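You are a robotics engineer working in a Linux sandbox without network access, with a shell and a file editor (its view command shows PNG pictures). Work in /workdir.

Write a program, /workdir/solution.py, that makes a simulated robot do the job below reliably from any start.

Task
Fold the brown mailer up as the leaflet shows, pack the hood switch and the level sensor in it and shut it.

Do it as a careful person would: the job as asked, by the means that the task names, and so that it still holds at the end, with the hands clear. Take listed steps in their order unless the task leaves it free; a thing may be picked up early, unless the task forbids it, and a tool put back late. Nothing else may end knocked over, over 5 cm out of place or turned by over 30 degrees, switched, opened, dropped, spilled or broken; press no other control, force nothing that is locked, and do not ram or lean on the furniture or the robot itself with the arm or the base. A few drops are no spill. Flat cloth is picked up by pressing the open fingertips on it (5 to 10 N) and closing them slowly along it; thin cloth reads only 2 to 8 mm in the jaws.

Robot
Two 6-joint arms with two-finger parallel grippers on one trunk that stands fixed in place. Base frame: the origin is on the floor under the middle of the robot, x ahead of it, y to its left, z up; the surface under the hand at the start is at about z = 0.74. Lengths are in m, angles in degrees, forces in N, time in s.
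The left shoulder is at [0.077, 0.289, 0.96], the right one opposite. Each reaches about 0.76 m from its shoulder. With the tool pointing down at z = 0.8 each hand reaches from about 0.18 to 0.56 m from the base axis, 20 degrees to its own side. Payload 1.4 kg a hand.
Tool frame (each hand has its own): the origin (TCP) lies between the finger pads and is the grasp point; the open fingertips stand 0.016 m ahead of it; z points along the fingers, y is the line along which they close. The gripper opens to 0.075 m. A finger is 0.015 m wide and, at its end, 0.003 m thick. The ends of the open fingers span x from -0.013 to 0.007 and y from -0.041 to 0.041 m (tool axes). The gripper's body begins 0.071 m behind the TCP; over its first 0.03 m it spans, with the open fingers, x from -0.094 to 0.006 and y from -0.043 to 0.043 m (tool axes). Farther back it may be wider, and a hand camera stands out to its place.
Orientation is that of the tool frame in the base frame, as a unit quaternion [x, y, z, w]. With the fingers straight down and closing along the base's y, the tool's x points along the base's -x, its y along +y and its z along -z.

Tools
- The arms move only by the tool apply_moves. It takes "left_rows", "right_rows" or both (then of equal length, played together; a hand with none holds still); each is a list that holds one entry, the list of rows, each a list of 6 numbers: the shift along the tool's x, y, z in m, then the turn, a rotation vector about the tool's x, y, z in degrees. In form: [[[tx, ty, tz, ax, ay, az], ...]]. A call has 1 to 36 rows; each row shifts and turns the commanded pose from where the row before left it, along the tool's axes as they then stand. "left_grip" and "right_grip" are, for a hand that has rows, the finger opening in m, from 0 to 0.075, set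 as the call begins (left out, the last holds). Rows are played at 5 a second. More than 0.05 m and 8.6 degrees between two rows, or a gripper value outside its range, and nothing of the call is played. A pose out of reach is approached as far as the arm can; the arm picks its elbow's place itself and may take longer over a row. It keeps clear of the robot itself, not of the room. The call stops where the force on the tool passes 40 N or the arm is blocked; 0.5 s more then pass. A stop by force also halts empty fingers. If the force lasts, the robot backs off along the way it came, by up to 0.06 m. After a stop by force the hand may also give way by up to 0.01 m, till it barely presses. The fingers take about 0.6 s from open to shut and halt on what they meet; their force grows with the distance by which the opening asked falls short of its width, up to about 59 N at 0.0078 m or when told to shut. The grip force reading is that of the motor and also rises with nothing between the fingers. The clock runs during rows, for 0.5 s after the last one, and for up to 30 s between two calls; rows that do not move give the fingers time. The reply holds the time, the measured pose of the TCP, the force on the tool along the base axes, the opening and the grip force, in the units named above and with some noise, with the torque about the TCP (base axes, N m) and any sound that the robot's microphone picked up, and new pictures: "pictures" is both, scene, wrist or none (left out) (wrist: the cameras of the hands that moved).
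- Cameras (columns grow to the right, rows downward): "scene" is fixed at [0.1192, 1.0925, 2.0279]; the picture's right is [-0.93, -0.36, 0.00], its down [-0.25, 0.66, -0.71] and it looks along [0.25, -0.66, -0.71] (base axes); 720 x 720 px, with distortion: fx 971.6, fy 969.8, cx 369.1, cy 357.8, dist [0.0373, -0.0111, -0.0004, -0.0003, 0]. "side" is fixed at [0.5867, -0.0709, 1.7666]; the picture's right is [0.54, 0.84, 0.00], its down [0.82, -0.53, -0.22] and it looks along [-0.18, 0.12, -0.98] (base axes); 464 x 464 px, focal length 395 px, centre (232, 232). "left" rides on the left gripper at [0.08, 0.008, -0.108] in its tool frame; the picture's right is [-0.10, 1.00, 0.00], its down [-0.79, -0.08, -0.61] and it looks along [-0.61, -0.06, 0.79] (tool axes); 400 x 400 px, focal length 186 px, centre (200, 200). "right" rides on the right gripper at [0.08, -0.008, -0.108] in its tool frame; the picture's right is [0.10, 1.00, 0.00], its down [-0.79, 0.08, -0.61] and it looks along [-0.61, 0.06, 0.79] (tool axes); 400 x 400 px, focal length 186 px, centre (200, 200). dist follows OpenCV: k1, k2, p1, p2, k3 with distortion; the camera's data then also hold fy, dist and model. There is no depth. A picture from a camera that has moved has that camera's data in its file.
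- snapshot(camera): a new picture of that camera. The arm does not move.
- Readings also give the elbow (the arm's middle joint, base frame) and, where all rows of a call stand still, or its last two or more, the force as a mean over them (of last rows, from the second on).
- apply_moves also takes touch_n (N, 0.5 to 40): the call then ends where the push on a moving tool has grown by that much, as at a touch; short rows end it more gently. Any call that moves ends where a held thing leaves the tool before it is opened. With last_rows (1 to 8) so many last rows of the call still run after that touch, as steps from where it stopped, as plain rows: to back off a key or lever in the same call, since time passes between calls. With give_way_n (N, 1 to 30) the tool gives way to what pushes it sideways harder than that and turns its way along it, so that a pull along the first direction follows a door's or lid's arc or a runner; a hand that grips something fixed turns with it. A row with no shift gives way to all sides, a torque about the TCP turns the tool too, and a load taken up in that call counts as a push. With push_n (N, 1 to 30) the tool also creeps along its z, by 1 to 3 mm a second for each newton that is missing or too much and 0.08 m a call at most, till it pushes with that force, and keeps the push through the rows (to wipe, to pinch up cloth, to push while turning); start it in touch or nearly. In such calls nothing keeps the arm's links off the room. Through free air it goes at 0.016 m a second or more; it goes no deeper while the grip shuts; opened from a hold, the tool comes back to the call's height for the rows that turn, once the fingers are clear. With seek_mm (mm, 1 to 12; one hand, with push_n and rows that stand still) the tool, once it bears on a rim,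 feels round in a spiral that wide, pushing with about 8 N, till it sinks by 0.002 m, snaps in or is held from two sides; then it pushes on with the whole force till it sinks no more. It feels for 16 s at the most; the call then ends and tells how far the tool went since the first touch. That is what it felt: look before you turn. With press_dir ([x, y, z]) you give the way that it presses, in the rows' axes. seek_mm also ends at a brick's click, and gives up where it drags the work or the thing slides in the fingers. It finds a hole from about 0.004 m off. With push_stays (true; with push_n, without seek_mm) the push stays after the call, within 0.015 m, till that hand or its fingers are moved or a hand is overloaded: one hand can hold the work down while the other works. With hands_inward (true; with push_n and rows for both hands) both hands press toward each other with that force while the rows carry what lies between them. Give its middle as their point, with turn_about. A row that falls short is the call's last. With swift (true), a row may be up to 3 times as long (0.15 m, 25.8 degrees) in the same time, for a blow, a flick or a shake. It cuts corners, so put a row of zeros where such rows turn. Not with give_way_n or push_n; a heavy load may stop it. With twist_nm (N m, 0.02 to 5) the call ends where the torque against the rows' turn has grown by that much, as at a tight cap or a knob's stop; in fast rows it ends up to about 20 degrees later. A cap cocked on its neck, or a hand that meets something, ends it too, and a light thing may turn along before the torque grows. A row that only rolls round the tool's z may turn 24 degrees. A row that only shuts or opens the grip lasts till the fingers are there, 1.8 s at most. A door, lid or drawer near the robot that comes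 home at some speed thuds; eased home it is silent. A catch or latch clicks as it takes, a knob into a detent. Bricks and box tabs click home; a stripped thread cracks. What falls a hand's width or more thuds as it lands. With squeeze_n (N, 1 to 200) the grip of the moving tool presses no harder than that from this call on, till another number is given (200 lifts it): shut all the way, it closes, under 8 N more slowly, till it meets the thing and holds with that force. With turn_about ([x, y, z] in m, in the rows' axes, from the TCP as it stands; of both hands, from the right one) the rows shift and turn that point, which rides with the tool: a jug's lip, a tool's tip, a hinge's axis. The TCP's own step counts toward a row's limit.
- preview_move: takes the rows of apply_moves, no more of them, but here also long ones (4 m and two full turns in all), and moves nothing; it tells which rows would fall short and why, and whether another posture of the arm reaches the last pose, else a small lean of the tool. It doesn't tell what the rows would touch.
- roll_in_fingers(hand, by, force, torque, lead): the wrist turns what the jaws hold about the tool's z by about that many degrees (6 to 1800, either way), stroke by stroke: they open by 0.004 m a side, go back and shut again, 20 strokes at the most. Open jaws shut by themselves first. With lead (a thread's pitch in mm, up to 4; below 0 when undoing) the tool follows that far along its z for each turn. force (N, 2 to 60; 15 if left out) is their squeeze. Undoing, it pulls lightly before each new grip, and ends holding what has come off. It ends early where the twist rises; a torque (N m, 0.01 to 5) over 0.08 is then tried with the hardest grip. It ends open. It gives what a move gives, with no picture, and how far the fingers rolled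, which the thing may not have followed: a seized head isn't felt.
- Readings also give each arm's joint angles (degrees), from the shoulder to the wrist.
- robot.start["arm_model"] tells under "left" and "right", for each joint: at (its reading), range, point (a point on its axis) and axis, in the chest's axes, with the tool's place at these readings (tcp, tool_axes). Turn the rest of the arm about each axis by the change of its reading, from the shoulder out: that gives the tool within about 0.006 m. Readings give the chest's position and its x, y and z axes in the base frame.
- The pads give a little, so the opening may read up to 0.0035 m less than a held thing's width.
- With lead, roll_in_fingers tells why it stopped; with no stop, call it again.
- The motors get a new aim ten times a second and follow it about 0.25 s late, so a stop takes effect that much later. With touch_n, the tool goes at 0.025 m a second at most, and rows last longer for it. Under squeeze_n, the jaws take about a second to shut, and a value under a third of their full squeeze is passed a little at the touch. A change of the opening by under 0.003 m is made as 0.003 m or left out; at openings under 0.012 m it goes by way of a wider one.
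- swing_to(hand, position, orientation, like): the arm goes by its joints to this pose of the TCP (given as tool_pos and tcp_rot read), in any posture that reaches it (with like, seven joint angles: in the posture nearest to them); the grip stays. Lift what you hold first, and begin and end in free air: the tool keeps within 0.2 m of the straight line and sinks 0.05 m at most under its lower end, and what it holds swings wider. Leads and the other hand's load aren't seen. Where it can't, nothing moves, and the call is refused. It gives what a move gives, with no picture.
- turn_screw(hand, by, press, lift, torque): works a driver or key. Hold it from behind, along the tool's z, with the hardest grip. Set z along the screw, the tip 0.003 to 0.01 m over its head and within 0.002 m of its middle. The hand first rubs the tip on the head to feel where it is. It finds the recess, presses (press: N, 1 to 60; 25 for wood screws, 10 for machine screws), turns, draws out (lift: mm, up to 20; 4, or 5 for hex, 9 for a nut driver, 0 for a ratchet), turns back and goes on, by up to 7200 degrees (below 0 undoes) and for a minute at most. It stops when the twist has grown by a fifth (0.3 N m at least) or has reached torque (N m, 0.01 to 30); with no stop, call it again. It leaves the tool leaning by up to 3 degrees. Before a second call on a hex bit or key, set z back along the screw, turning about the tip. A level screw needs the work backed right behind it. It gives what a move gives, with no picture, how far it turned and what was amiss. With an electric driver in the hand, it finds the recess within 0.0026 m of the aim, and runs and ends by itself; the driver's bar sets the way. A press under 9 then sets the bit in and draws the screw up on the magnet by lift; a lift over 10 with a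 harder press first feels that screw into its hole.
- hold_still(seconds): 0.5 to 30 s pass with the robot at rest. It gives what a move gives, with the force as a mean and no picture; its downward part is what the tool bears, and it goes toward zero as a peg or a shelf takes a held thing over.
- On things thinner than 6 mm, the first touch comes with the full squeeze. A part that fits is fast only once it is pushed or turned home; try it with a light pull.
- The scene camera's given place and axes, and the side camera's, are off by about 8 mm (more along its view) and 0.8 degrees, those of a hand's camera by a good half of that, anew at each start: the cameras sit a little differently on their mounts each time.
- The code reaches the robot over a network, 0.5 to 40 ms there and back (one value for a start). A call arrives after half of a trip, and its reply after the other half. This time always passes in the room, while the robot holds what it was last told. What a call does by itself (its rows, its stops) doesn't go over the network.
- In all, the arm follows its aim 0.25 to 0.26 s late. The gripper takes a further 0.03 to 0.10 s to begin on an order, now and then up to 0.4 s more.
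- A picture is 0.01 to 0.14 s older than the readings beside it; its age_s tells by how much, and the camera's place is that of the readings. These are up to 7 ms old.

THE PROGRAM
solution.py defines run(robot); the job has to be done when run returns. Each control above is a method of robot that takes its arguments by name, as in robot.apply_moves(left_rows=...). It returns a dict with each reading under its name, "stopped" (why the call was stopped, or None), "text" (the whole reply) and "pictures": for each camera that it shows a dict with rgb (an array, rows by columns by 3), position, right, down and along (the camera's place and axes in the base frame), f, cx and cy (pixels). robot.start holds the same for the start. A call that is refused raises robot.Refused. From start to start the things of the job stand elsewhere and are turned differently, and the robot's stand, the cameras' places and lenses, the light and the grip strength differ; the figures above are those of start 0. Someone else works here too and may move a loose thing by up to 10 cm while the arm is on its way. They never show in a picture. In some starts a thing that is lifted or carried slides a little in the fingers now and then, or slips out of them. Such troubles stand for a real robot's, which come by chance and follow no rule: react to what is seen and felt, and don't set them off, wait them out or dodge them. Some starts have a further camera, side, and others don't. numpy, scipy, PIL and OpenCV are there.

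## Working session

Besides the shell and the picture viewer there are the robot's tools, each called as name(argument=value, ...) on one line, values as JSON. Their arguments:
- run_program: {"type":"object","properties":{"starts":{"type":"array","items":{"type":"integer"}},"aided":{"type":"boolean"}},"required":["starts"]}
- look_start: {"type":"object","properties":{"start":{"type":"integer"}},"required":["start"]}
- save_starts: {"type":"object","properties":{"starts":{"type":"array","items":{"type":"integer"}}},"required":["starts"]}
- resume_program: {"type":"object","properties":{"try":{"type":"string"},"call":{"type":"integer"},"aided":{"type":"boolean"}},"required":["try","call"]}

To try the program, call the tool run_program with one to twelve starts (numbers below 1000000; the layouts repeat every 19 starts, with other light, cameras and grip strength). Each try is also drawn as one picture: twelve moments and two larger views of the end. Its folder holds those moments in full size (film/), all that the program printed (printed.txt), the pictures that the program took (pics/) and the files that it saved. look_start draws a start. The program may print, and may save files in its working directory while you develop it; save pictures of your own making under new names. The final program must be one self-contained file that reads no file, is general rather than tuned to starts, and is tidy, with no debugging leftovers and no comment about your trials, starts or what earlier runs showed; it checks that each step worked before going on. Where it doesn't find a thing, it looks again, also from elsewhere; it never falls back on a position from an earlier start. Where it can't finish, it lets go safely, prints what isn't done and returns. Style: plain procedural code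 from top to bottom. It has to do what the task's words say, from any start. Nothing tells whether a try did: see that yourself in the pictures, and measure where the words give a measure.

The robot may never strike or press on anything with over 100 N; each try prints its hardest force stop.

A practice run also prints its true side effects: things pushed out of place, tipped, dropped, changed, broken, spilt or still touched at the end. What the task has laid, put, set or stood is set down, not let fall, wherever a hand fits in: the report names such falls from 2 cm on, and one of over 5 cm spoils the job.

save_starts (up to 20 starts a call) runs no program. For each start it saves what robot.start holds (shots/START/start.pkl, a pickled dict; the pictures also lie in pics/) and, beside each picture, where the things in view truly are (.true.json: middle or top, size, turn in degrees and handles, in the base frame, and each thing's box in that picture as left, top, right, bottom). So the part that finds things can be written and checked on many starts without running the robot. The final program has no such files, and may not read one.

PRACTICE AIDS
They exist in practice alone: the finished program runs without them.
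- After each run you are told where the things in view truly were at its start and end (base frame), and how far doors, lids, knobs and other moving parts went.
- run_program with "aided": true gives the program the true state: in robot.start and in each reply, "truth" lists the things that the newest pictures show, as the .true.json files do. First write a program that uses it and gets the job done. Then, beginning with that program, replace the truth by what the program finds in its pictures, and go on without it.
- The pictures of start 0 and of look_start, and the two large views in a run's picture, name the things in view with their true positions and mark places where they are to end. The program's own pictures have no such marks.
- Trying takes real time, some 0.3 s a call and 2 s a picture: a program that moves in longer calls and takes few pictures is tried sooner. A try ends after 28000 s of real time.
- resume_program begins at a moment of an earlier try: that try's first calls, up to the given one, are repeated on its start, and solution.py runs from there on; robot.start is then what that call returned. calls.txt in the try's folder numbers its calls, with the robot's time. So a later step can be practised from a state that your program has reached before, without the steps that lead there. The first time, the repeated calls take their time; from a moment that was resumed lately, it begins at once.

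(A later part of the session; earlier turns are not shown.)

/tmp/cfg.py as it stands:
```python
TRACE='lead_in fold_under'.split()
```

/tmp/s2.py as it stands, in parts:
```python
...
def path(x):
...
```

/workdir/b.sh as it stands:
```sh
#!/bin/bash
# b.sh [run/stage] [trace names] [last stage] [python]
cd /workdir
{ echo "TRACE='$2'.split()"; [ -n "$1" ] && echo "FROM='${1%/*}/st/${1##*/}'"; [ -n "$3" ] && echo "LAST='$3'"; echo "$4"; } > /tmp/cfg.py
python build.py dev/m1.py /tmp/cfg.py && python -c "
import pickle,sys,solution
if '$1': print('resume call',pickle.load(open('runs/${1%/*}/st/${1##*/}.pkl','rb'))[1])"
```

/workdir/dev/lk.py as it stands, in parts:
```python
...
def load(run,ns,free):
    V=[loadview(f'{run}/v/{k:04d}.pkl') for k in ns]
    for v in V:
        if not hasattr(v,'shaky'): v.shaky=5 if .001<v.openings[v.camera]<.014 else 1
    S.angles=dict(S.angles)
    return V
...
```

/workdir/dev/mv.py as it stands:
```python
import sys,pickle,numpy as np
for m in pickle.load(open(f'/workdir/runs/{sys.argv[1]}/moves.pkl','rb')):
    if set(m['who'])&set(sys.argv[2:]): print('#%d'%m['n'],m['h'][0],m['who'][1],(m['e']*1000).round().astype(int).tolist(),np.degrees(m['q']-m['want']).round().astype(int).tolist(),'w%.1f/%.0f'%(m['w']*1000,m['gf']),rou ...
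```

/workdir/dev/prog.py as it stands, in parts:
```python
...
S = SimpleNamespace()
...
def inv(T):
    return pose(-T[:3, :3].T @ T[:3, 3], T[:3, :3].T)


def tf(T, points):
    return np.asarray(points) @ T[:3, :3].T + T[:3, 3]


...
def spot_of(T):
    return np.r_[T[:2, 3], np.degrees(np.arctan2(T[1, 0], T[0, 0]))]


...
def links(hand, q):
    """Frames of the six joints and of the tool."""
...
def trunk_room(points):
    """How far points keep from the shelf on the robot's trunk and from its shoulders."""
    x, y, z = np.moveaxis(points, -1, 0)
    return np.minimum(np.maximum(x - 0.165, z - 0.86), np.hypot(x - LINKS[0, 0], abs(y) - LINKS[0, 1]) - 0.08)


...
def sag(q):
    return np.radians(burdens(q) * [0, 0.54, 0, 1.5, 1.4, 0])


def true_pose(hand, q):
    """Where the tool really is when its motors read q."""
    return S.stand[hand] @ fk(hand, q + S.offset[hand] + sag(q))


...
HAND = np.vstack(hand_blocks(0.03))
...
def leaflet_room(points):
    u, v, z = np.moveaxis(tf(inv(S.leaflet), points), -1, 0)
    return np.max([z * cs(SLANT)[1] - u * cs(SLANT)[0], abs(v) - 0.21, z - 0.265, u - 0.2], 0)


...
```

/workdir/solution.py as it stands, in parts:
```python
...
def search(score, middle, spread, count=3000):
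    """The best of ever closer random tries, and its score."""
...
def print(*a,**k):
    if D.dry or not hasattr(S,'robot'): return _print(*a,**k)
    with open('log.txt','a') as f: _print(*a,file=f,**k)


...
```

```bash
cd /workdir && ls -d runs/*start6[0-5] runs/*start57 runs/*start4[03]; cat > dev/fn.py <<'E'
import re,sys
s=open(f'/workdir/runs/{sys.argv[1]}/solution.py').read()
for fn in sys.argv[2:]:
    m=re.search(r'^def '+fn+r'\(.*?(?=^def |\Z)',s,re.S|re.M);print(m.group(0).rstrip() if m else None)
E
R=$(basename $(ls -d runs/*start65 | tail -1)); python dev/fn.py $R roll_side get_under_side; for r in runs/*start63; do echo == $r; awk '/^-- side/{p++} p==1' $r/log.txt | cut -c1-130 | head -22; done
```

```text
runs/091_start40
runs/091_start43
runs/094_start43
runs/095_start40
runs/095_start43
runs/096_start43
runs/100_start40
runs/100_start43
runs/102_start43
runs/103_start43
runs/104_start40
runs/104_start57
runs/104_start60
runs/104_start61
runs/104_start63
runs/104_start64
runs/104_start65
def roll_side(hand):
    """Raises the side wall and creases its top flat onto the ears, so that its spring will drive the tab down."""
    for angles, width in (((15, 30, 45), 0), ((65, 78, 90), 0.052)):
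        go(hand, *[side_push(hand, *([0.0882, MID] + 0.09 * cs(a)), np.interp(a, [20, 90], [60, 30]),
                             np.interp(a, [10, 60], [15, 38]), width, 1, a) for a in angles], rest=0, width=width)
    go(hand, *[side_push(hand, *([0.085, 0.057] + radius * cs(90 + a)), max(0, 30 - a / 3), 38, 0.052, 3, min(175, 90 + a))
               for a, radius in ((15, 0.032), (35, 0.028), (60, 0.023), (90, 0.023), (122, 0.032))], step=0.008, rest=0)
def get_under_side(hand):
    """The other hand lifts the mailer and sets the side wall down on this hand's fingertips."""
    holder, out = OTHER[hand], Y * SIDE[hand]
    H, G = lid_grasp(holder, S.angles['back'] - 4), side_pose(hand, 0.18, 0.007, 60, 15)
    go(holder, H, pose(Z * 0.025) @ H, step=0.01)
    travel(hand, pose(out * 0.05 + Z * 0.05) @ G, width=0)
    go(hand, pose(out * 0.04 + Z * 0.002) @ G, G, step=0.015)
    go(holder, H, lid_borne(holder, 3, 87), lid_borne(holder, 18, 87), step=0.01)
    S.angles.update({name: max(S.angles[name], a) for name, a in zip(side_hinges(hand), (7, 4, 4))})
== runs/104_start63
-- sidel 183
#187 330s  0.83 [415 -41 1] e[-1 1 0.1] lbe=97/89 rfe=86/81
#195 347s F 0.85 [416 -41 0] e[-2 0 -0.1] F=86/88 lbe=97/88 rfe=86/81 rbe=98/103
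#202 359s B 0.73 [419 -47 -0] e[-4 -2 0.2] B=91/85 lid=-3/3 lo=7/4 lt=4/3 li=4/1 rfe=86/81 rbe=98/103
#205 361s B 0.74 [418 -47 -0] e[-4 -3 -0.1] B=93/87 lid=-1/5 li=4/-0 rfe=86/80 rbe=98/104
trying again, since the left side wall does not roll over
#223 387s lo,lt,li,lo,lt,li 0.81 [420 -69 -9] e[-0 0 0.0] lbe=97/91 lo=35/37 lt=45/-24 li=15/85
#226 395s  0.82 [420 -69 -9] e[-1 1 0.0] tuck=-1/-5 lbe=97/92 lt=45/-25 li=15/83 rfe=85/80
#234 405s  0.87 [421 -40 0] e[-2 2 0.0] B=88/86 lid=-0/5 lt=45/-25 li=15/82 rfe=85/81
#241 417s B 0.72 [415 -41 0] e[-3 -3 0.1] B=90/85 lid=-3/2 lbe=97/92 lo=34/30 lt=45/-1 li=15/78 rfe=85/81
#244 420s B 0.74 [412 -43 1] e[-4 -2 0.0] B=93/89 lbe=97/92 lo=34/30 lt=45/-5 li=15/74 rfe=85/81
#286 493s lo 0.78 [408 -48 0] e[0 1 0.2] lbe=93/92 lo=10/8 lt=83/89 li=22/90 rfe=85/81
trying again, since the hinge "left outer" stands at only 8 degrees
#300 509s lo,lt,li,lo,lt,li 0.83 [408 -48 1] e[-0 1 -0.1] lt=83/19 li=22/90
#303 516s  0.85 [408 -48 1] e[-1 1 -0.1] lt=83/18 li=22/89 rfe=85/81
#310 524s  0.87 [406 -48 1] e[-2 2 0.1] B=90/88 lid=-2/2 li=22/88 rfe=85/81
#313 526s B 0.83 [406 -48 1] e[-2 1 0.1] lid=-2/4 li=22/87 rfe=85/81
#354 603s lo 0.76 [407 -47 -0] e[-1 2 -0.0] lid=-1/4 lfe=86/91 lbe=68/92 lt=82/89 li=21/90
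trying again, since the hinge "left outer" stands at only 8 degrees
#368 618s lo,lt,li,lo,lt,li 0.79 [406 -47 0] e[-0 1 -0.1] lbe=68/90 lt=82/11 li=21/97
#371 626s  0.79 [406 -47 0] e[-1 1 -0.1] lbe=68/90 lt=82/10 li=21/96
#378 634s  0.83 [407 -47 -0] e[-1 2 0.1] lid=-2/3 li=21/95 rfe=85/81
```

```bash
cd /workdir && for s in 66 73; do echo == $s; grep -v '^  ' runs/119_start$s/log.txt | cut -c1-100 | head -26; done
```

```text
== 66
-- survey 0
-- asideh 9
-- asidel 28
-- out 31
#34 48s  0.78 [463 -87 -14] e[1 13 0.4] B=-0/4 lbe=0/4
#41 63s  0.85 [371 -99 -1] e[3 11 0.6] F=0/6 B=-0/4 lfe=0/10 lbe=0/5
-- backl 56
#68 103s lbe 0.94 [372 -96 -0] e[4 6 0.0] F=0/5 B=-0/6 lid=0/-4 lfe=0/5 lbe=6/10 rbe=0/5
#80 128s B 0.91 [371 -96 -3] e[3 6 0.1] B=21/25 lbe=6/10 rbe=0/4
#92 156s B,lw 0.70 [367 -107 -5] e[3 6 0.1] tuck=-0/-7 lbe=-2/-4 lw=-2/-10 lo=1/5 rw=0/-7
-- frontl 92
#95 160s  0.72 [367 -107 -5] e[3 5 0.2] tuck=-0/-8 lw=-2/-9 lo=1/6 rw=0/-6
#103 169s  0.73 [350 -98 -11] e[2 5 0.1] B=81/81 lid=4/8 tuck=-0/-6 lt=1/-5 li=1/-6
#106 172s base 0.79 [359 -96 -11] e[1 5 -0.0] base=18/18 B=71/72 tuck=-0/-7 lo=1/6 lt=1/-5 li=1/-4
#111 STOP stopped in row 9 (left hand): the force on the tool passed its limit at 40 N (the readings
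trying again, since stopped in row 9 (left hand): the force on the tool passed its limit at 40 N (th
#125 197s B,F,lfe,B,F,lfe 0.85 [358 -96 -12] e[3 5 0.0] base=0/1 lid=0/3 tuck=-0/-6
#128 204s  0.81 [358 -96 -12] e[2 6 0.1]
#135 212s  0.76 [356 -92 -13] e[1 5 -0.1] F=32/32 B=86/86 lid=1/6 li=1/-3
#148 241s F 0.80 [355 -90 -13] e[2 3 0.1] F=86/85 B=78/77 lid=4/6 lfe=-10/-10 lt=1/-6 li=1/-4 rfe=-1
-- earsl 148
#153 248s  0.74 [420 -46 -1] e[3 5 0.0] B=85/84
#163 272s lfe 0.80 [420 -46 -1] e[3 5 0.1] F=81/81 lfe=88/90
#173 296s lbe 0.80 [420 -46 -1] e[3 5 0.1] lbe=97/94 lw=-1/3
-- earsr 173
#179 302s  0.74 [420 -46 -1] e[3 7 0.1] lbe=97/93 lo=1/6 lt=1/-5
== 73
-- survey 0
-- asideh 9
-- asidel 22
-- out 35
#38 53s  0.97 [260 23 -11] e[-1 -9 0.1]
#45 67s  0.99 [299 82 2] e[-1 -10 0.0]
-- backr 60
#72 106s rbe 0.97 [300 83 2] e[-1 -9 -0.3] rbe=16/24
#84 129s B 0.95 [296 81 5] e[-1 -9 -0.3] B=23/21
#96 158s B,rw 0.88 [305 88 1] e[-0 -8 -0.2] lbe=-11/-12 rbe=-5/-6 rw=-10/-13
-- frontr 96
#99 160s  0.89 [305 88 1] e[-1 -8 -0.2]
#107 170s  0.86 [349 100 12] e[-1 -8 -0.4] B=86/85 ri=-0/-6
#110 172s base 0.82 [350 99 12] e[-1 -8 -0.4] base=21/20 B=74/74 lbe=-8/-8
#123 203s F 0.79 [352 102 13] e[-2 -7 -0.2] base=0/-0 F=85/86 B=87/86 lfe=-12/-11 rfe=-10/-11 rt=-0/
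-- earsr 123
#128 210s  0.82 [397 67 3] e[0 -8 -0.2]
#138 233s rfe 0.84 [397 69 3] e[0 -9 -0.5] F=80/81 rfe=88/87
#140 STOP stopped in row 5 (right hand): the arm was blocked; the commanded pose is now the measured
trying again, since stopped in row 5 (right hand): the arm was blocked; the commanded pose is now th
#154 254s rfe,rbe,rfe,rbe 0.87 [397 69 3] e[-0 -9 -0.3]
#157 259s  0.87 [397 69 3] e[-1 -10 -0.2]
#164 267s  0.84 [395 67 3] e[1 -8 -0.4]
#174 290s rbe 0.85 [395 67 3] e[0 -9 -0.4] rbe=97/86
-- earsl 174
#180 296s  0.85 [395 67 3] e[-1 -9 -0.2] rbe=97/88
```

```bash
cd /workdir && sed -n 1,274p src/30_sight.py
```

```text
# ---------------------------------------------------------------- pictures

def as_view(camera, picture):
    """A picture with its lens and the hands as they stand."""
    return SimpleNamespace(
        camera=camera, rgb=picture['rgb'], pose=camera_pose(picture),
        focal=np.array([picture['f'], picture.get('fy') or picture['f']]),
        centre=np.array([picture['cx'], picture['cy']]) - 0.5,
        joints={hand: joints(hand) for hand in HANDS},
        openings={hand: opening(hand) for hand in HANDS}, shaky=5 if S.holds.get(camera) else 1)


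def snap(camera):
    return as_view(camera, S.robot.snapshot(camera=camera)['pictures'][camera])


def hand_in(view, hand):
    return true_pose(hand, view.joints[hand])


def pixels(view, points):
    """Where points of the room show in the picture."""
    points = tf(inv(view.pose), points)
    return points[..., :2] / np.maximum(points[..., 2:], 0.004) * view.focal + view.centre


def rays(view, places):
    flat = (places - view.centre) / view.focal
    return np.concatenate([flat, np.ones_like(flat[..., :1])], -1) @ view.pose[:3, :3].T


def sample(image, places, outside=0.0):
    """The image's values at a table of pixel places."""
    return cv2.remap(image, np.float32(np.clip(places, -9, 2000)), None, cv2.INTER_LINEAR, borderValue=(outside,) * 3)


def develop(view):
    """Works out the camera's pose and the layers that the searches read."""
    view.pose, view.gone = hand_in(view, view.camera) @ S.mount[view.camera], np.zeros(6)
    free = np.full(view.rgb.shape[:2], 9, np.float32)
    for hand, count in ((OTHER[view.camera], 8), (view.camera, 6)):
        blocks = [tf(hand_in(view, hand), corners) for corners in hand_blocks(view.openings[hand])[:count]]
        depths = [tf(inv(view.pose), corners)[:, 2].min() for corners in blocks]
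        for k in np.argsort(depths)[::-1]:
            if hand == view.camera or depths[k] > 0.02:
                cv2.fillConvexPoly(free, cv2.convexHull(np.int32(pixels(view, blocks[k]))), depths[k])
    view.free = cv2.erode(free, np.ones((7, 7)))
    view.clear = np.float32(view.free > 8)
    red, green, blue = cv2.split(cv2.GaussianBlur(np.float32(view.rgb), (0, 0), 0.7) + 5)
    brown = S.brown.get(view.camera, 0.5)
    view.hue, view.light = np.log(red / blue), np.log((red + green + blue) / 3)
    view.card = np.clip((0.16 - abs(np.minimum(view.hue - brown, (view.hue - brown) / 3))) / 0.08, -view.clear, 1)
    view.pale = np.float32(blue * np.exp(brown) - red)
    return view


def table_grid(xs, ys, z=0.0):
    return np.stack(np.meshgrid(xs, ys, [TABLE + z], indexing='ij'), -1)[:, :, 0]


def learn_brown(views):
    """The card is the reddest large thing in the middle of the table, whatever a camera's cast."""
    middle = table_grid(np.arange(0.2, 0.6, 0.005), np.arange(-0.3, 0.3, 0.005))
    for camera in {view.camera for view in views}:
        hues = np.ravel([sample(develop(view).hue, pixels(view, middle), np.nan)
                         for view in views if view.camera == camera])
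        brown = np.nanpercentile(np.r_[hues, 0.5], 94)
        S.brown[camera] = float(np.median(np.r_[hues[abs(hues - brown) < 0.1], brown]))
    return [develop(view) for view in views]


def search(score, middle, spread, count=3000):
    """The best of ever closer random tries, and its score."""
    dice = np.random.default_rng(0)
    middle, spread = np.array(middle), np.array(spread)
    tries = dice.uniform(-1, 1, (count, len(middle)))
    for width in (0.12, 0.07, 0.04, 0.02, 0.01):
        best = tries[np.argsort(-score(middle + spread * tries))[:10]]
        tries = np.vstack([best, *np.clip(best + width * dice.normal(size=(count // 100,) + best.shape), -1, 1)])
    scores = score(middle + spread * tries)
    return middle + spread * tries[scores.argmax()], scores.max()


def placed(tries, points):
    """The points of a thing that stands on the table at each x, y, yaw."""
    T = on_table(*tries.T)
    return points @ T[:, :3, :3].transpose(0, 2, 1) + T[:, None, :3, 3]


# ---------------------------------------------------------------- seeing the mailer

def blank_map():
    """Which panel lies at each mm of the flat blank."""
    ids = np.full((512, 512), 255, np.uint8)
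    for i, name in enumerate(NAMES):
        cv2.fillPoly(ids, [np.int32(np.round(OUTLINES[name][:, 1::-1] * 1000)) + 256], i)
    return ids


def rim_samples():
    """Points along all outlines: the panel, the point and the outward direction."""
    rows = []
    for i, corners in enumerate(OUTLINES.values()):
        following = np.roll(corners, -1, 0)
        up = Z * np.sign(np.cross(corners, following)[:, 2].sum())
        for a, b in zip(corners, following):
            n = int(np.linalg.norm(b - a) / 0.005)
            rows += [(i, a + (b - a) * (k + 0.5) / n, np.cross(unit(b - a), up)) for k in range(n)]
    return [np.array(column) for column in zip(*rows)]


def hangs_on(name, other):
    return name is not None and (name == other or hangs_on(PANELS[name][0], other))


BLANK = blank_map()
GRID = np.int32(block(range(2, 400, 5), range(2, 300, 5), (0,))[:, :2])
RIM_PANEL, RIM_POINT, RIM_OUT = rim_samples()
HANGS = np.array([[hangs_on(name, other) for other in NAMES] for name in NAMES])


def frames_of(M, angles):
    frames = {None: M}
    for name in NAMES:
        frames[name] = frames[PANELS[name][0]] @ about(*HINGES[name], angles[name])
    return np.array([frames[name] for name in NAMES])


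def hits(view, frames, places):
    """The depth at which the ray of each pixel first meets card, and the panel that it meets."""
    start = np.einsum('pji,pj->pi', frames[:, :3, :3], view.pose[:3, 3] - frames[:, :3, 3])[:, None]
    way = rays(view, places) @ frames[:, :3, :3]
    depth = (MID - start[..., 2]) / (way[..., 2] + 1e-9)
    spot = np.int32(np.clip((start + depth[..., None] * way)[..., :2] * 1000 + 256.5, 0, 511))
    depth[(BLANK[spot[..., 0], spot[..., 1]] != np.arange(len(NAMES))[:, None]) | (depth < 0)] = np.inf
    return depth.min(0), depth.argmin(0)


def outline(view, frames):
    """The edges that should show: panel, point, pixel, direction across, and whether other card lies behind."""
    T = frames[RIM_PANEL]
    point = np.einsum('nij,nj->ni', T[:, :3, :3], RIM_POINT) + T[:, :3, 3]
    out, face = np.einsum('nij,nj->ni', T[:, :3, :3], RIM_OUT), T[:, :3, 2]
    sight = point - view.pose[:3, 3]
    inside = point - 0.0015 * out
    seen = hits(view, frames, pixels(view, inside))[0] > tf(inv(view.pose), inside)[:, 2] - 0.002
    point = point - MID * face * np.sign((sight * face).sum(1) * (sight * out).sum(1))[:, None]
    place = pixels(view, point)
    across = unit(pixels(view, point + 0.001 * np.cross(out, face)) - place)[:, ::-1] * [1, -1]
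    across *= np.sign((across * (pixels(view, point + 0.001 * out) - place)).sum(1))[:, None]
    depth, behind = hits(view, frames, place + 3 * across)
    backed = np.isfinite(depth)
    rise = (rays(view, place + 3 * across) * np.minimum(depth, 9)[:, None] - sight) * face
    seen &= ~backed | (abs(rise.sum(1)) > 0.004) | (abs((frames[behind, :3, 2] * face).sum(1)) < 0.9)
    seen &= sample(view.free, place + np.array([-2, 3])[:, None, None] * across).min(0) > abs(sight @ view.pose[:3, 2])
    return SimpleNamespace(panel=RIM_PANEL[seen], point=point[seen], place=place[seen], across=across[seen],
                           backed=backed[seen])


def edge_profiles(view, edges, reach):
    """How much the picture looks like each edge, from 0 to 1, at every half pixel across it."""
    steps = np.arange(-reach - 2.5, reach + 2.6, 0.5)
    places = edges.place[:, None] + steps[:, None] * edges.across[:, None]
    along = (edges.across[:, ::-1] * [1, -1])[:, None]
    layers = cv2.merge([view.card, view.pale, view.light])
    card, pale, light = sum(sample(layers, places + k * along, np.nan) for k in (-1.5, 0, 1.5)).transpose(2, 0, 1) / 3
    border = (pale[:, 7:-3] - pale[:, 3:-7]) / np.exp(light[:, 10:]) * 9 * np.clip(card[:, :-10] - card[:, 10:], 0, 1)
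    shade = abs(light[:, 7:-3] - light[:, 3:-7]) * 9 * np.clip(np.minimum(card[:, :-10], card[:, 10:]) + 0.5, 0, 1)
    strength = np.maximum(border, shade * edges.backed[:, None])
    return steps[5:-5], np.nan_to_num(strength)


def measure(view, edges, reach):
    """Offsets in pixels from the edges to where they show, their weights, and their leverage on a twist."""
    steps, strength = edge_profiles(view, edges, np.ceil(np.max(reach)) + 1)
    before, at, after = strength[:, :-2], strength[:, 1:-1], strength[:, 2:]
    merit = np.tanh(at) * (at >= before) * (at > after) * np.clip(1 - (steps[1:-1] / (np.c_[reach] + 1)) ** 2, 0, 1)
    best = np.arange(len(merit)), merit.argmax(1)
    before, at, after = before[best], at[best], after[best]
    offset = steps[1:-1][best[1]] + np.clip(0.25 * (after - before) / np.maximum(2 * at - before - after, 1e-6), -1, 1)
    weight = np.tanh(at) ** 2 * (merit[best] > 0.1) * np.where(edges.backed, 0.3, 1)
    slope = np.stack([((pixels(view, edges.point + 1e-5 * e) - edges.place) * edges.across).sum(1) * 1e5
                      for e in np.eye(3)], 1)
    return offset, weight, np.c_[slope, np.cross(edges.point, slope)]


def twists(point, axes):
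    """One column for a degree about each axis."""
    axes = np.atleast_2d(axes)
    return np.radians(np.c_[np.cross(point, axes), axes]).T


def loose(point, shift, angle):
    return np.c_[np.eye(6, 3) * shift, twists(point, np.eye(3)) * angle]


def solve(views, parts, gone, scale):
    """Robust step of unknowns, counted in their own doubts, that have gone so far already.

    Each view gives (slopes, offsets, weights, leverage). Its camera may be slightly off, and is set right.
    """
    plays = [loose(view.pose[:3, 3], 0.0005, 0.09) * view.shaky for view in views]
    slopes, offset, weight = [np.concatenate([part[k] for part in parts]) for k in range(3)]
    slopes = np.c_[slopes, block_diag(*[-part[3] @ own for part, own in zip(parts, plays)])]
    so_far, step = np.concatenate([gone] + [view.gone for view in views]), np.zeros(slopes.shape[1])
    for width in scale * np.array([4, 3, 2, 1.5, 1, 1]):
        pull = slopes.T * weight / (width ** 2 + (offset - slopes @ step) ** 2) / 4
        step = np.linalg.solve(pull @ slopes + np.eye(len(step)), pull @ offset - so_far)
    for view, own, change in zip(views, plays, step[len(gone):].reshape(-1, 6)):
        view.pose, view.gone = moved(np.eye(4), own @ change) @ view.pose, view.gone + change
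    return step[:len(gone)], (abs(offset - slopes @ step) < 1.5) & (weight > 0.05)


def find_mailer(views, spread):
    """Where the mailer, in the shape that it should have, covers the most card and the least of other things."""
    frames, parts = frames_of(S.M, S.angles), []
    for view in views:
        places = np.stack(np.meshgrid(*[np.arange(-200, 900, 9.0)] * 2), -1).reshape(-1, 2)
        depth = hits(view, frames, places)[0]
        some = np.flatnonzero(np.isfinite(depth))
        some = some[::len(some) // 200 + 1]
        if len(some):
            points = view.pose[:3, 3] + rays(view, places[some]) * depth[some, None]
            parts.append((view, tf(inv(S.M), points), depth[some] ** 2 / (depth[some] ** 2).sum()))

    def score(tries):
        covered = [sample(view.card, pixels(view, placed(tries, points))) @ share for view, points, share in parts]
        return sum(covered, np.zeros(len(tries))) / len(views)

    return on_table(*search(score, spot_of(S.M), spread)[0])


def fit(views, doubts, reaches):
    """Fits the mailer's place and hinges to its edges, within these doubts; tells what share of them fits."""
    sizes = np.r_[0.01, 0.01, 3, [doubts.get(name, 0.4 if name in S.fixed else 3) for name in NAMES]]
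    gone = np.zeros(len(sizes))
    for reach in reaches:
        frames, parts, used = frames_of(S.M, S.angles), [], []
        swings = [twists(tf(T, point), T[:3, :3] @ axis) for (point, axis), T in zip(HINGES.values(), frames)]
        moves = np.hstack([loose(S.M[:3, 3], 1, 1)[:, [0, 1, 5]]] + swings) * sizes
        for view in views:
            edges = outline(view, frames)
            if len(edges.panel):
                offset, weight, leverage = measure(view, edges, reach)
                follows = np.c_[np.ones((len(offset), 3)), HANGS[edges.panel]]
                parts.append((leverage @ moves * follows, offset, weight, leverage))
                used.append(view)
        if not used:
            return 0
        step, fits = solve(used, parts, gone, reach / 6)
        gone += step
        S.M = on_table(*(spot_of(S.M) + (step * sizes)[:3]))
        S.angles = {name: S.angles[name] + change for name, change in zip(NAMES, (step * sizes)[3:])}
    return fits.mean()


def agreement(views, angles):
    """How well the mailer with these angles explains the pictures, by its edges and by the card that it covers."""
    frames, total = frames_of(S.M, angles), 0
    for view in views:
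        edges = outline(view, frames)
        if len(edges.panel):
            steps, strength = edge_profiles(view, edges, 2)
            shown = (np.tanh(strength) * (1 - (steps / 3) ** 2)).max(1)
            total += (shown - np.where(edges.backed, 0.3, 0.45)).sum()
        total += np.isfinite(hits(view, frames, GRID)[0]) @ view.card[GRID[:, 1], GRID[:, 0]] * 0.3
    return total


def scan(views, name):
    """The angle of this hinge that explains the pictures best."""
    tries = S.angles[name] + np.arange(-150, 150, 3)
    tries = tries[(-25 < tries) & (tries < (50 if name == 'base' else 135))]
    return max(tries, key=lambda a: agreement(views, {**S.angles, name: a}) - min(abs(a - S.angles[name]), 30) / 10)
```

```bash
cd /workdir && cat dev/mv2.py; echo; python dev/mv2.py 119_start66 104 113 | cut -c1-220; echo; python dev/mv2.py 119_start73 136 143 | cut -c1-220; sed -n '139,141p' runs/119_start73/calls.txt | cut -c1-250; grep -h "STOP" runs/119_start66/log.txt runs/119_start73/log.txt | cut -c1-400; grep -c STOP runs/1[01]*/log.txt | grep -v ':0'
```

```text
import sys,pickle,numpy as np
sys.path.insert(0,'/workdir/dev');import prog as P
np.set_printoptions(precision=1,suppress=True,linewidth=200)
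for m in pickle.load(open(f'/workdir/runs/{sys.argv[1]}/moves.pkl','rb')):
    if int(sys.argv[2])<=m['n']<=int(sys.argv[3]):
        w,mid=P.friction(m['q']);J=P.jacobian(m['h'],m['q'])
        print('#%d'%m['n'],m['h'][0],m['who'][1],'e',m['e']*1000,'dq',np.degrees(m['q']-m['want'])[:5],'mv',np.degrees(m['q']-m['before'])[:5],'lag',np.degrees(m['lag']-mid)[:5],'w',np.degrees(w)[:5],'F',m['load'][:3])

#104 r raise_front e [ 4.6  0.6 -0.4] dq [ 0.1 -0.2  0.  -1.5 -0.2] mv [ -1.7  25.2 -38.7  43.2  -4.4] lag [-0.5  2.5 -0.8  1.1  2.2] w [0.4 1.7 1.  1.3 1.3] F [ 0.  0. -3.]
#107 l pinch_ear e [-5.4  1.1 -5.1] dq [ 0.6 -0.6  0.   2.3  0.5] mv [   2.8    6.7   63.  -106.9   -5.9] lag [ 0.1  1.7 -0.8 -3.9  0.6] w [0.4 1.1 0.8 1.6 1.1] F [0. 0. 0.]
#108 l pinch_ear e [0.7 0.5 0.3] dq [-0.   0.1  0.1 -0.5  0.2] mv [ 5.6  9.8 -6.3 -8.2  4.7] lag [ 0.5  1.1 -0.8 -1.1  0.9] w [0.4 1.2 0.7 1.6 1.1] F [0. 0. 0.]
#110 r raise_front e [-4.4 -5.  -1.2] dq [-0.7 -0.6  0.8  0.9  0.5] mv [  2.6 -27.5  42.6 -50.3   5.3] lag [ 1.4  2.5  2.7  3.6 13.2] w [0.4 1.3 0.9 1.3 1.2] F [ -1.5   0.3 -14. ]
#112 l clear_hands e [ 0.1 -0.2  0.2] dq [ 0.1 -0.   0.1 -0.2  0.2] mv [ 0.1 -0.1  0.1 -0.1  0.2] lag [-0.1  0.2  0.1  0.3 -0.2] w [0.4 1.3 0.9 1.5 1.2] F [0. 0. 0.]

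#136 r look e [ 0.9 -1.8 -0.5] dq [-0.3 -0.   0.2 -0.3 -0.1] mv [-17.7   1.4  11.4  -5.5 -31.9] lag [-0.2  1.5 -1.3  1.5 -1.1] w [0.4 1.4 1.1 1.3 1.2] F [0. 0. 0.]
#139 r push_ear e [-2.1 -1.5 -0.6] dq [-0.1 -0.  -0.1  0.8  0.2] mv [-13.5  36.3 -21.2  -9.7 -15.1] lag [-0.4  1.8  1.1 -2.  -1.4] w [0.4 1.8 1.  1.2 1.2] F [0. 0. 0.]
#141 r clear_hands e [-0.4 -0.2  0.1] dq [ 0.  -0.2  0.2 -0.1  0.1] mv [ 0.  -0.2  0.2 -0.1  0.1] lag [-0.   0.4 -0.   0.1 -0.1] w [0.4 1.8 1.  1.2 1.2] F [0. 0. 0.]
#143 r clear_hands e [ 2.7 -1.6  4.1] dq [-0.2  0.  -1.1  1.  -0. ] mv [ -4.7 -10.6  -5.1  20.4  -0.8] lag [-0.3 -1.8  0.   0.3 -1.2] w [0.4 1.8 1.1 1.2 1.2] F [0. 0. 0.]
139 238.2 s apply_moves
140 239.6 s apply_moves
141 240.3 s apply_moves
#111 STOP stopped in row 9 (left hand): the force on the tool passed its limit at 40 N (the readings are from after the 
#140 STOP stopped in row 5 (right hand): the arm was blocked; the commanded pose is now the measured one
runs/104_start36/log.txt:3
runs/119_start66/log.txt:1
runs/119_start73/log.txt:1
```

```bash
cd /workdir && cat dev/prog.py | head -20; sed -n 1,80p build.py | head -30; cat > /tmp/a.py <<'E'
import sys,pickle,numpy as np
sys.path.insert(0,'/workdir/dev');import prog as P
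np.set_printoptions(precision=0,suppress=True,linewidth=200)
for run,st,ns in (('119_start73','earsr',(139,141)),('104_start36','frontr',None)):
    s=pickle.load(open(f'/workdir/runs/{run}/st/{st}.pkl','rb'))[0];vars(P.S).update(s)
    if ns is None:
        ns=[int(l[1:].split()[0]) for l in open(f'/workdir/runs/{run}/log.txt') if 'STOP' in l];print(ns,[l for l in open(f'/workdir/runs/{run}/log.txt') if 'STOP' in l][0]);ns=[n+k for n in ns[:2] for k in(-4,-3,-2,-1,1,2)]
    for m in pickle.load(open(f'/workdir/runs/{run}/moves.pkl','rb')):
        if m['n'] in ns:
            T=P.true_pose(m['h'],m['q']);C=P.tf(T,P.HAND)
            print(m['n'],m['h'],m['who'][1],np.degrees(m['q']),'tip',P.tf(P.inv(P.S.M),P.tf(T,P.TIP))*1000,'low',round(C[:,2].min()-.74,3),'leaf',round(P.leaflet_room(C).min(),3),'trunk',round(P.trunk_room(C).min(),3),m['F'])
E
python /tmp/a.py
```

```text
"""Folds the brown mailer, packs the hood switch and the level sensor in it and shuts it.

Lengths are in m and angles in degrees; only joint angles and rotation vectors are in radians.
The mailer's frame lies on the table under the middle of its base, x toward the lid, y to its left.
"""
from types import SimpleNamespace

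import cv2
import numpy as np
from scipy.linalg import block_diag
from scipy.spatial.transform import Rotation

X, Y, Z = np.eye(3)
HANDS = ('left', 'right')
SIDE = {'left': 1, 'right': -1}
OTHER = {'left': 'right', 'right': 'left'}
TABLE = 0.74
DOWN = np.diag([-1.0, 1.0, -1.0])
TIP = np.array([0.003, 0, 0.016])
PALM = np.array([0.006, 0, -0.08])
"""python build.py            -> final solution.py
   python build.py dev/x.py   -> solution.py with dev hooks and that main"""
import sys,glob
parts=[open(f).read().rstrip('\n') for f in sorted(glob.glob('/workdir/src/[0-9]*.py'))]
final='\n\n\n'.join(parts)+'\n'
open('/workdir/dev/prog.py','w').write(final)
if len(sys.argv)>1 and sys.argv[1]=='lib': sys.exit()
extra=''.join('\n\n'+open(f).read() for f in (['/workdir/dev/hooks.py']+sys.argv[1:] if len(sys.argv)>1 else []))
open('/workdir/solution.py','w').write(final+extra)
import re,collections
twice=[k for k,n in collections.Counter(re.findall(r'^def (\w+)',final,re.M)).items() if n>1]
assert not twice,twice
139 right push_ear [ 6. 53. 83. 36. 41. 47.] tip [  76. -215.   72.] low 0.056 leaf 0.032 trunk 0.206 [1.4, 0.4, 3.2]
141 right clear_hands [ 8. 57. 84. 30. 41. 49.] tip [  77. -202.   41.] low 0.023 leaf 0.02 trunk 0.204 [-1.1, 0.7, -0.4]
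[102, 128, 153] #102 STOP stopped in row 10 (left hand): the arm was blocked; the commanded pose is now the measured one

98 left steady [ -4.  25. 128.  15.  26. -75.] tip [167.  50.  72.] low 0.034 leaf 0.081 trunk 0.162 [-3.1, -4.7, 4.7]
99 right look [ 28.  16. 103.  44.  58. -55.] tip [  62. -177.  158.] low 0.156 leaf 0.248 trunk 0.158 [-8.3, -2.5, -0.8]
103 right clear_hands [ 28.  16. 103.  44.  58. -55.] tip [  62. -178.  158.] low 0.155 leaf 0.248 trunk 0.159 [-0.5, -0.6, -0.3]
124 left steady [ -4.  25. 129.  15.  26. -75.] tip [165.  51.  71.] low 0.033 leaf 0.083 trunk 0.16 [5.6, 3.1, 4.1]
125 right look [ 28.  16. 103.  45.  58. -55.] tip [  61. -173.  161.] low 0.158 leaf 0.251 trunk 0.156 [9.2, 2.3, 0.9]
129 right clear_hands [ 28.  16. 103.  45.  58. -55.] tip [  61. -174.  160.] low 0.157 leaf 0.251 trunk 0.156 [0.5, -0.3, 0.5]
```

```bash
cd /workdir && cat > /tmp/a.py <<'E'
import sys,pickle,glob,numpy as np
sys.path.insert(0,'/workdir/dev');import prog as P
np.set_printoptions(precision=0,suppress=True,linewidth=200)
for run in sorted(glob.glob('/workdir/runs/104_*')+glob.glob('/workdir/runs/119_*')):
    s=pickle.load(open(glob.glob(f'{run}/st/front?.pkl')[0],'rb'))[0];vars(P.S).update(s)
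    ms=pickle.load(open(f'{run}/moves.pkl','rb'))
    sel=[m for m in ms if m['who'][1]=='raise_front'][:1]
    if '104_start36' in run: sel=[m for m in ms if m['h']=='left' and 102<m['n']<112][:1]+sel
    for m in sel:
        T=P.true_pose(m['h'],m['q']);C=P.tf(T,P.HAND);L=[P.S.stand[m['h']]@F for F in P.links(m['h'],m['q']+P.S.offset[m['h']]+P.sag(m['q']))]
        lo=min(ms,key=lambda m:P.leaflet_room(P.tf(P.true_pose(m['h'],m['q']),P.HAND)).min());Tl=P.true_pose(lo['h'],lo['q']);r=P.leaflet_room(P.tf(Tl,P.HAND))
        print(run[-11:],m['h'][0],np.degrees(m['q']),'low',round(C[:,2].min()*1000-740),'j4,5 z',np.array([L[3][2,3],L[4][2,3]])*1000-740,'| leaf',round(r.min()*1000),P.HAND[r.argmin()]*1000,lo['who'][1])
E
python /tmp/a.py; grep -o '"[a-z ]*leaf[a-z ]*"' start0/pics/*.json shots/19/pics/*.true.json | sort | uniq | head -3
```

```text
104_start36 l [ -6.  49.  90.  58.  23. -80.] low 20 j4,5 z [244. 174.] | leaf 1 [-94.  48. -90.] release
104_start36 l [ -8.  67.  71.  85.  24. -86.] low 3 j4,5 z [183. 129.] | leaf 1 [-94.  48. -90.] release
104_start40 r [ -6.  51.  90.  59.  24. -75.] low 16 j4,5 z [235. 165.] | leaf 137 [-94. -48. -60.] push_ear
104_start57 r [  3.  56.  79.  55.  22. -63.] low 15 j4,5 z [234. 161.] | leaf 132 [-94.  48. -60.] push_ear
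104_start60 l [ -3.  54.  84.  63.  23. -79.] low 15 j4,5 z [231. 162.] | leaf 130 [-94. -48. -60.] push_ear
104_start61 r [ -5.  54.  85.  61.  25. -77.] low 13 j4,5 z [228. 160.] | leaf 50 [-94.  48. -60.] push_ear
104_start63 l [ -4.  59.  77.  69.  24. -75.] low 11 j4,5 z [223. 154.] | leaf 130 [-90. -43. -50.] set_aside
104_start64 l [ -1.  55.  81.  62.  24. -74.] low 14 j4,5 z [232. 162.] | leaf 72 [-3. 15. 16.] set_aside
104_start65 r [ -7.  51.  90.  62.  22. -80.] low 17 j4,5 z [235. 166.] | leaf 24 [-94. -48. -60.] push_ear
119_start66 r [ -4.  52.  88.  57.  23. -77.] low 17 j4,5 z [237. 166.] | leaf 153 [-94. -48. -60.] push_ear
119_start67 r [ -8.  52.  88.  64.  22. -83.] low 16 j4,5 z [230. 164.] | leaf 97 [-94. -48. -60.] push_ear
119_start68 r [ -7.  52.  90.  61.  23. -84.] low 15 j4,5 z [230. 162.] | leaf 138 [-94. -48. -60.] push_ear
119_start69 l [ -4.  54.  85.  64.  23. -76.] low 16 j4,5 z [234. 164.] | leaf 23 [-94. -48. -60.] push_ear
119_start70 r [ -6.  52.  88.  63.  23. -79.] low 16 j4,5 z [233. 165.] | leaf 56 [-94. -48. -60.] push_ear
119_start71 l [ -4.  53.  86.  62.  25. -74.] low 15 j4,5 z [233. 163.] | leaf 144 [-94.  48. -60.] push_ear
119_start72 r [ -6.  52.  87.  61.  24. -81.] low 14 j4,5 z [231. 162.] | leaf 25 [-94.  48. -60.] push_ear
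119_start73 l [ -3.  52.  87.  59.  25. -73.] low 17 j4,5 z [235. 164.] | leaf 20 [-94. -48. -60.] clear_hands
119_start75 r [ -5.  54.  84.  65.  24. -78.] low 16 j4,5 z [232. 164.] | leaf 22 [-94.  48. -60.] push_ear
119_start82 l [ -4.  54.  84.  63.  24. -74.] low 14 j4,5 z [228. 158.] | leaf 150 [ -3. -18.  16.] set_aside
119_start83 l [  1.  55.  81.  59.  24. -70.] low 15 j4,5 z [233. 162.] | leaf 76 [-3. 15. 16.] set_aside
119_start84 r [ -6.  51.  90.  61.  22. -78.] low 17 j4,5 z [235. 166.] | leaf 22 [-90. -43. -50.] push_eargrep: shots/19/pics/*.true.json: No such file or directory
```

```bash
cd /workdir && sed -n '/^-- back/,/^-- ears/p' runs/104_start36/log.txt | grep -v '^trying' | cut -c1-110; python dev/mv.py 104_start36 bend | head -5;  grep -h -o 'B,[lr]w .*' runs/119_*/log.txt runs/104_*/log.txt | grep -o ' B=[0-9/]*' | tr '\n' ' '; echo; sed -n '/^-- out/,/^-- front/p' runs/119_start66/log.txt | head -3 | cut -c1-100; cat src/40_calibrate.py
```

```text
-- backr 54
#66 101s rbe 0.95 [259 83 10] e[0 -0 -0.1] rbe=13/25
#78 124s B 0.86 [257 81 13] e[0 -0 -0.1] B=21/21
#90 153s B,rw 0.81 [253 79 19] e[-0 0 -0.1] lbe=-10/-9 rbe=-2/-3
-- frontr 90
#93 155s  0.80 [253 79 19] e[0 -0 -0.0] B=85/84
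#101 165s  0.88 [355 108 10] e[-0 1 0.1] B=87/87
#102 STOP stopped in row 10 (left hand): the arm was blocked; the commanded pose is now the measured one
#116 182s B,F,rfe,B,F,rfe 0.94 [360 113 15] e[0 -0 -0.1]
#119 190s  0.91 [360 113 15] e[0 -0 -0.0]
#127 199s  0.88 [348 107 10] e[-1 1 0.2] B=84/84
#128 STOP stopped in row 11 (left hand): the arm was blocked; the commanded pose is now the measured one
#142 217s B,F,rfe,B,F,rfe 0.94 [347 108 10] e[-0 -0 -0.0] lbe=-7/-7
#145 225s  0.93 [347 108 10] e[-0 -0 -0.1]
#152 232s  0.87 [334 109 10] e[-1 0 0.1]
#153 STOP stopped in row 11 (left hand): the arm was blocked; the commanded pose is now the measured one
#167 250s B,F,rfe,B,F,rfe 0.94 [339 115 10] e[-0 0 -0.0]
#170 258s  0.94 [339 115 10] e[-0 -0 -0.1]
#177 266s  0.83 [325 118 10] e[-1 -0 -0.0]
#180 269s base 0.87 [325 121 10] e[-1 0 -0.0] base=36/36 B=73/73 lid=6/6
#193 300s F 0.84 [317 124 10] e[-1 2 0.2] base=0/0 F=85/85 B=61/62 lid=13/10 lfe=-12/-13 rfe=-10/-10
-- earsr 193
#82 r bend [-5, -1, -1] [0, -1, 0, 2, -1, 3] w3.2/54 -12
#83 r bend [-3, -1, -3] [-2, 0, -1, 3, -4, 3] w3.6/54 -12
#85 r bend [5, 2, 4] [0, 0, 0, 0, 0, 0] w2.0/54 0
#87 r bend [6, -1, 1] [0, -1, 0, -2, 0, 1] w28.0/0 0
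#185 r bend [-9, 1, 2] [1, 0, 0, 2, 0, -4] w2.8/54 -12

-- out 31
#34 48s  0.78 [463 -87 -14] e[1 13 0.4] B=-0/4 lbe=0/4
#41 63s  0.85 [371 -99 -1] e[3 11 0.6] F=0/6 B=-0/4 lfe=0/10 lbe=0/5
# ---------------------------------------------------------------- calibration on the flat blank

def fingertip(view, side):
    """The pixel of the dark apex on one side of a hand's picture, and how well it stands out."""
    left = 172 + 55 * side
    patch = cv2.resize(np.exp(view.light[135:225, left:left + 60]), None, fx=4, fy=4, interpolation=cv2.INTER_CUBIC)
    dark, bright = np.percentile(patch[-60:], 8), np.median(patch[:120])
    labels, stats = cv2.connectedComponentsWithStats(np.uint8(patch < (dark + bright) / 2))[1:3]
    rows, columns = np.nonzero(labels == np.argmax(stats[:, 4] * (np.arange(len(stats)) > 0)))
    apex = rows < rows.min() + 20
    return np.array([left + columns[apex].mean() / 4, 132 + rows[apex].mean() / 4]) - 0.375


def seat_camera(hand, views):
    """Shifts the camera on its mount so that the open fingertips show where they do."""
    middles = []
    for view in views:
        a, b = rays(view, np.array([fingertip(view, side) for side in (-1, 1)])) @ hand_in(view, hand)[:3, :3]
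        depths = np.linalg.lstsq(np.c_[-a, b], Y * 0.0796, rcond=None)[0]
        if np.linalg.norm(np.c_[-a, b] @ depths - Y * 0.0796) < 0.0025:
            middles.append(np.c_[a, b] @ depths / 2)
    if middles:
        S.seat[hand][:3, 3] = [0.0059, 0, 0.0157] - np.median(middles, 0)
        adjust(hand, S.errors[hand])
    return bool(middles)


def camera_twists(view):
    """How each of the arm's errors moves its camera."""
    hand, errors, columns = view.camera, S.errors[view.camera], []
    unbent = view.joints[hand] + sag(view.joints[hand])
    for nudge in np.eye(len(errors)) / 100:
        adjust(hand, errors + nudge)
        T = S.stand[hand] @ fk(hand, unbent + S.offset[hand]) @ S.mount[hand]
        columns.append(gap(T @ inv(view.pose), np.eye(4)) * 100)
    adjust(hand, errors)
    return np.transpose(columns)


def calibrate(views, reaches):
    """Fits the arms' errors and the blank's place to its outline in all views; tells what share of it fits."""
    views = [view for view in views if len(outline(develop(view), frames_of(S.M, S.angles)).panel) > 30]
    if not views:
        return 0
    effects = [np.kron(np.array(HANDS) == view.camera, camera_twists(view)) for view in views]
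    for reach in reaches:
        frames, parts = frames_of(S.M, S.angles), []
        for view, effect in zip(views, effects):
            offset, weight, leverage = measure(view, outline(develop(view), frames), reach)
            parts.append((leverage @ np.c_[loose(S.M[:3, 3], 0.02, 4)[:, [0, 1, 5]], -effect], offset, weight, leverage))
        step, fits = solve(views, parts, np.r_[0, 0, 0, S.errors['left'], S.errors['right']], reach / 6)
        S.M = on_table(*(spot_of(S.M) + step[:3] * [0.02, 0.02, 4]))
        for hand, own in zip(HANDS, step[3:].reshape(2, -1)):
            adjust(hand, S.errors[hand] + own)
    return fits.mean()
```

```bash
cd /workdir && cat > /tmp/a.py <<'E'
import sys,pickle,glob,numpy as np
sys.path.insert(0,'/workdir/dev');import prog as P
np.set_printoptions(precision=0,suppress=True,linewidth=200)
L={}
for run in sorted(glob.glob('/workdir/runs/104_*')+glob.glob('/workdir/runs/119_*')):
    n=int(run.split('start')[1]);s=pickle.load(open(glob.glob(f'{run}/st/front?.pkl')[0],'rb'))[0];L.setdefault(n%19,[]).append(P.spot_of(s['leaflet'])*[1000,1000,1])
for n in sorted(L):
    print(n,P.spot_of(pickle.load(open(f'/tmp/S{n+19}.pkl','rb'))['leaflet'])*[1000,1000,1],*L[n])
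E
python /tmp/a.py; ./b.sh "" ""; python dev/dry.py 17 16 2>&1 | cut -c1-400
```

```text
0 [736. 149.  -3.] [729. 144.  -2.]
2 [744. -70. -17.] [747. -70. -19.]
3 [723. -63.   0.] [718. -64.   4.]
4 [678. -17.  22.] [675. -14.  22.]
6 [688. 231.  17.] [683. 235.  20.] [692. 236.  17.]
7 [717. 108.  17.] [714. 113.  17.] [716. 109.  18.]
8 [577. 144.  -2.] [572. 142.  -3.] [573. 145.  -3.]
9 [ 702. -201.  -15.] [ 706. -196.  -14.]
10 [686. -89.   9.] [683. -83.   7.]
11 [ 720. -145.    3.] [ 725. -150.    2.]
12 [552. 199.   4.] [565. 211.   2.]
13 [614. 156.   2.] [611. 155.   2.]
14 [726. -18.  -7.] [726.   1.  -7.]
15 [608.  -3. -11.] [597.   2. -10.]
16 [ 536. -161.  -14.] [ 548. -150.  -14.]
17 [526. 121.  19.] [530. 128.  18.]
18 [553. -41.  -2.] [563. -33.  -3.]
start 17
The mailer is folded, packed and shut.
684s asideh:park[2, 103, 172, 329, 219] out:drag[28, 37, 29, 225, 136] earsl:push_ear[17, 22, 96, 447, -4] wingr:views_of[26, 2, 103, 341, 141] wingr:steady[26, 2, 146, 467, 133] wingr:crack[26, 2, 101, 279, 141] wingr:sweep[18, 2, 138, 423, 141] wingr:stroke[26, 2, 93, 407, 141] wingr:fold_wing[26, 2, 88, 393, 141] lidr:views_of[23, 84, 71, 383, 2] lidr:hold_edge[22, 92, 149, 503, 2] lidr:crease_
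start 16
The mailer is folded, packed and shut.
674s out:drag[29, 48, 29, 225, 139] wingl:views_of[25, 3, 106, 340, 147] wingl:steady[24, 3, 160, 476, 154] wingl:crack[25, 3, 101, 278, 162] wingl:sweep[20, 3, 139, 433, 139] wingl:stroke[25, 3, 93, 406, 145] wingl:fold_wing[25, 3, 88, 392, 161]
```

```bash
cd /workdir && cat dev/dry.py | cut -c1-260; python dev/dry.py 17 2>&1 | tail -1 | cut -c330-1200
```

```text
"""A fake robot: goes where it is told."""
import sys;sys.path[:0]=['/workdir','/workdir/my']
import numpy as np,cam
from scipy.spatial.transform import Rotation
class Fake:
    class Refused(Exception): pass
    def __init__(s,P,n):
        s.P=P;s.start=dict(cam.start(n));s.start['truth']=list(cam.truth(n).values());s.T={h:P.read_pose(s.start,h) for h in P.HANDS};s.w={h:.075 for h in P.HANDS};s.t=0;s.log=[];s.q={h:P.ik(h,s.T[h]) for h in P.HANDS}
    def reply(s):
        r=dict(s.start,stopped=None,text='',time_s=s.t,heard='click');r['text']='';r.pop('truth')
        for h in s.T:
            T=s.P.fk(h,s.q[h]);r[h+'_tool_pos']=T[:3,3];r[h+'_tcp_rot']=Rotation.from_matrix(T[:3,:3]).as_quat();r[h+'_gripper_width']=s.w[h]
        return r
    def apply_moves(s,**k):
        P=s.P;n=max(len(k[h+'_rows'][0]) for h in s.T if h+'_rows' in k);assert n<=36;import inspect;f=sys._getframe(1)
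        while f.f_code.co_name in('call','play','move','go','travel','grip','let_go','<lambda>'): f=f.f_back
        who=f.f_code.co_name
        for i in range(n):
            for h in s.T:
                if h+'_rows' not in k: continue
                r=np.array(k[h+'_rows'][0][i]);assert np.linalg.norm(r[:3])<=.05 and np.linalg.norm(r[3:])<=8.6
                s.T[h]=s.T[h]@P.pose(r[:3],P.from_vector(np.radians(r[3:])));s.w[h]=k.get(h+'_grip',s.w[h]);assert 0<=s.w[h]<=.075
                w,m=P.friction(s.q[h]);a=P.ik(h,s.T[h])-m-P.jacobian(h,s.q[h]).T@P.S.load[h]/P.STIFFNESS;s.q[h]=np.clip(s.q[h],a-w,a+w)
            s.log.append((dict(s.T),dict(s.w),P.D.stage+':'+who))
        s.t+=n/5+.5;return s.reply()
    def hold_still(s,seconds): s.t+=seconds;return s.reply()
    def snapshot(s,camera): return s.reply()
    def swing_to(s,**k): return s.reply()
if __name__=='__main__':
    import solution as P
    from design import hands_clear,shelf
    P.D.dry=True;P.pinch=lambda h,w,rows=2:P.grip(h,0,rows);P.holds=lambda *a:True;P.opening=lambda h:.008 if sys._getframe(1).f_code.co_name=="hold_side" else P.S.reply[h+"_gripper_width"];P.rake=lambda h,p:[S.__setitem__((slice(0,3),3),p+P.unit(P.homeward(h,
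    P.spot_part=lambda name,v:(1,P.S.part[name]);P.pixels=lambda v,p:p;P.sample=lambda im,p:im(p);_s=P.snap;P.snap=lambda c:P.SimpleNamespace(camera=c,hue=lambda p:1.*(abs(p[...,1]-.03)>.02+.05*bool(len(P.S.packed))),light=lambda p:p[...,0],clear=lambda p:p[..
    _he=P.hold_edge
    def he(h):
        try: _he(h)
        except P.Trouble: pass
    P.hold_edge=he
    for n in map(int,sys.argv[1:]):
        print('start',n);P.D.start=n;f=Fake(P,n);P.run(f);R={}
        for T,w,st in f.log[::2]:
            W=[-.044,0,-.2];a,b=T['left'],T['right']
            R.setdefault(st,[]).append([min(P.spare(P.ik(h,T[h])) for h in T),min(shelf(T[h],w[h]) for h in T)*1000,min(hands_clear(a,w['left'],b,w['right']),hands_clear(b,w['right'],a,w['left'])),np.linalg.norm(P.tf(a,W)-P.tf(b,W))*1000,min(P.leaflet_room(P.t
        print('%.0fs'%f.t,*['%s%s'%(k,np.min(v,0).astype(int).tolist()) for k,v in R.items() if (np.min(v,0)<[3,6,35,185,5]).any()])
of[23, 84, 71, 383, 2] lidr:hold_edge[22, 92, 149, 503, 2] lidr:crease_lid[25, 119, 67, 323, 2] lidr:stroke[27, 99, 70, 338, 2] lidr:fold_under[22, 139, 54, 316, 2] lidr:lead_in[27, 124, 53, 315, 2] lidr:press_home[27, 106, 53, 305, 2]
```

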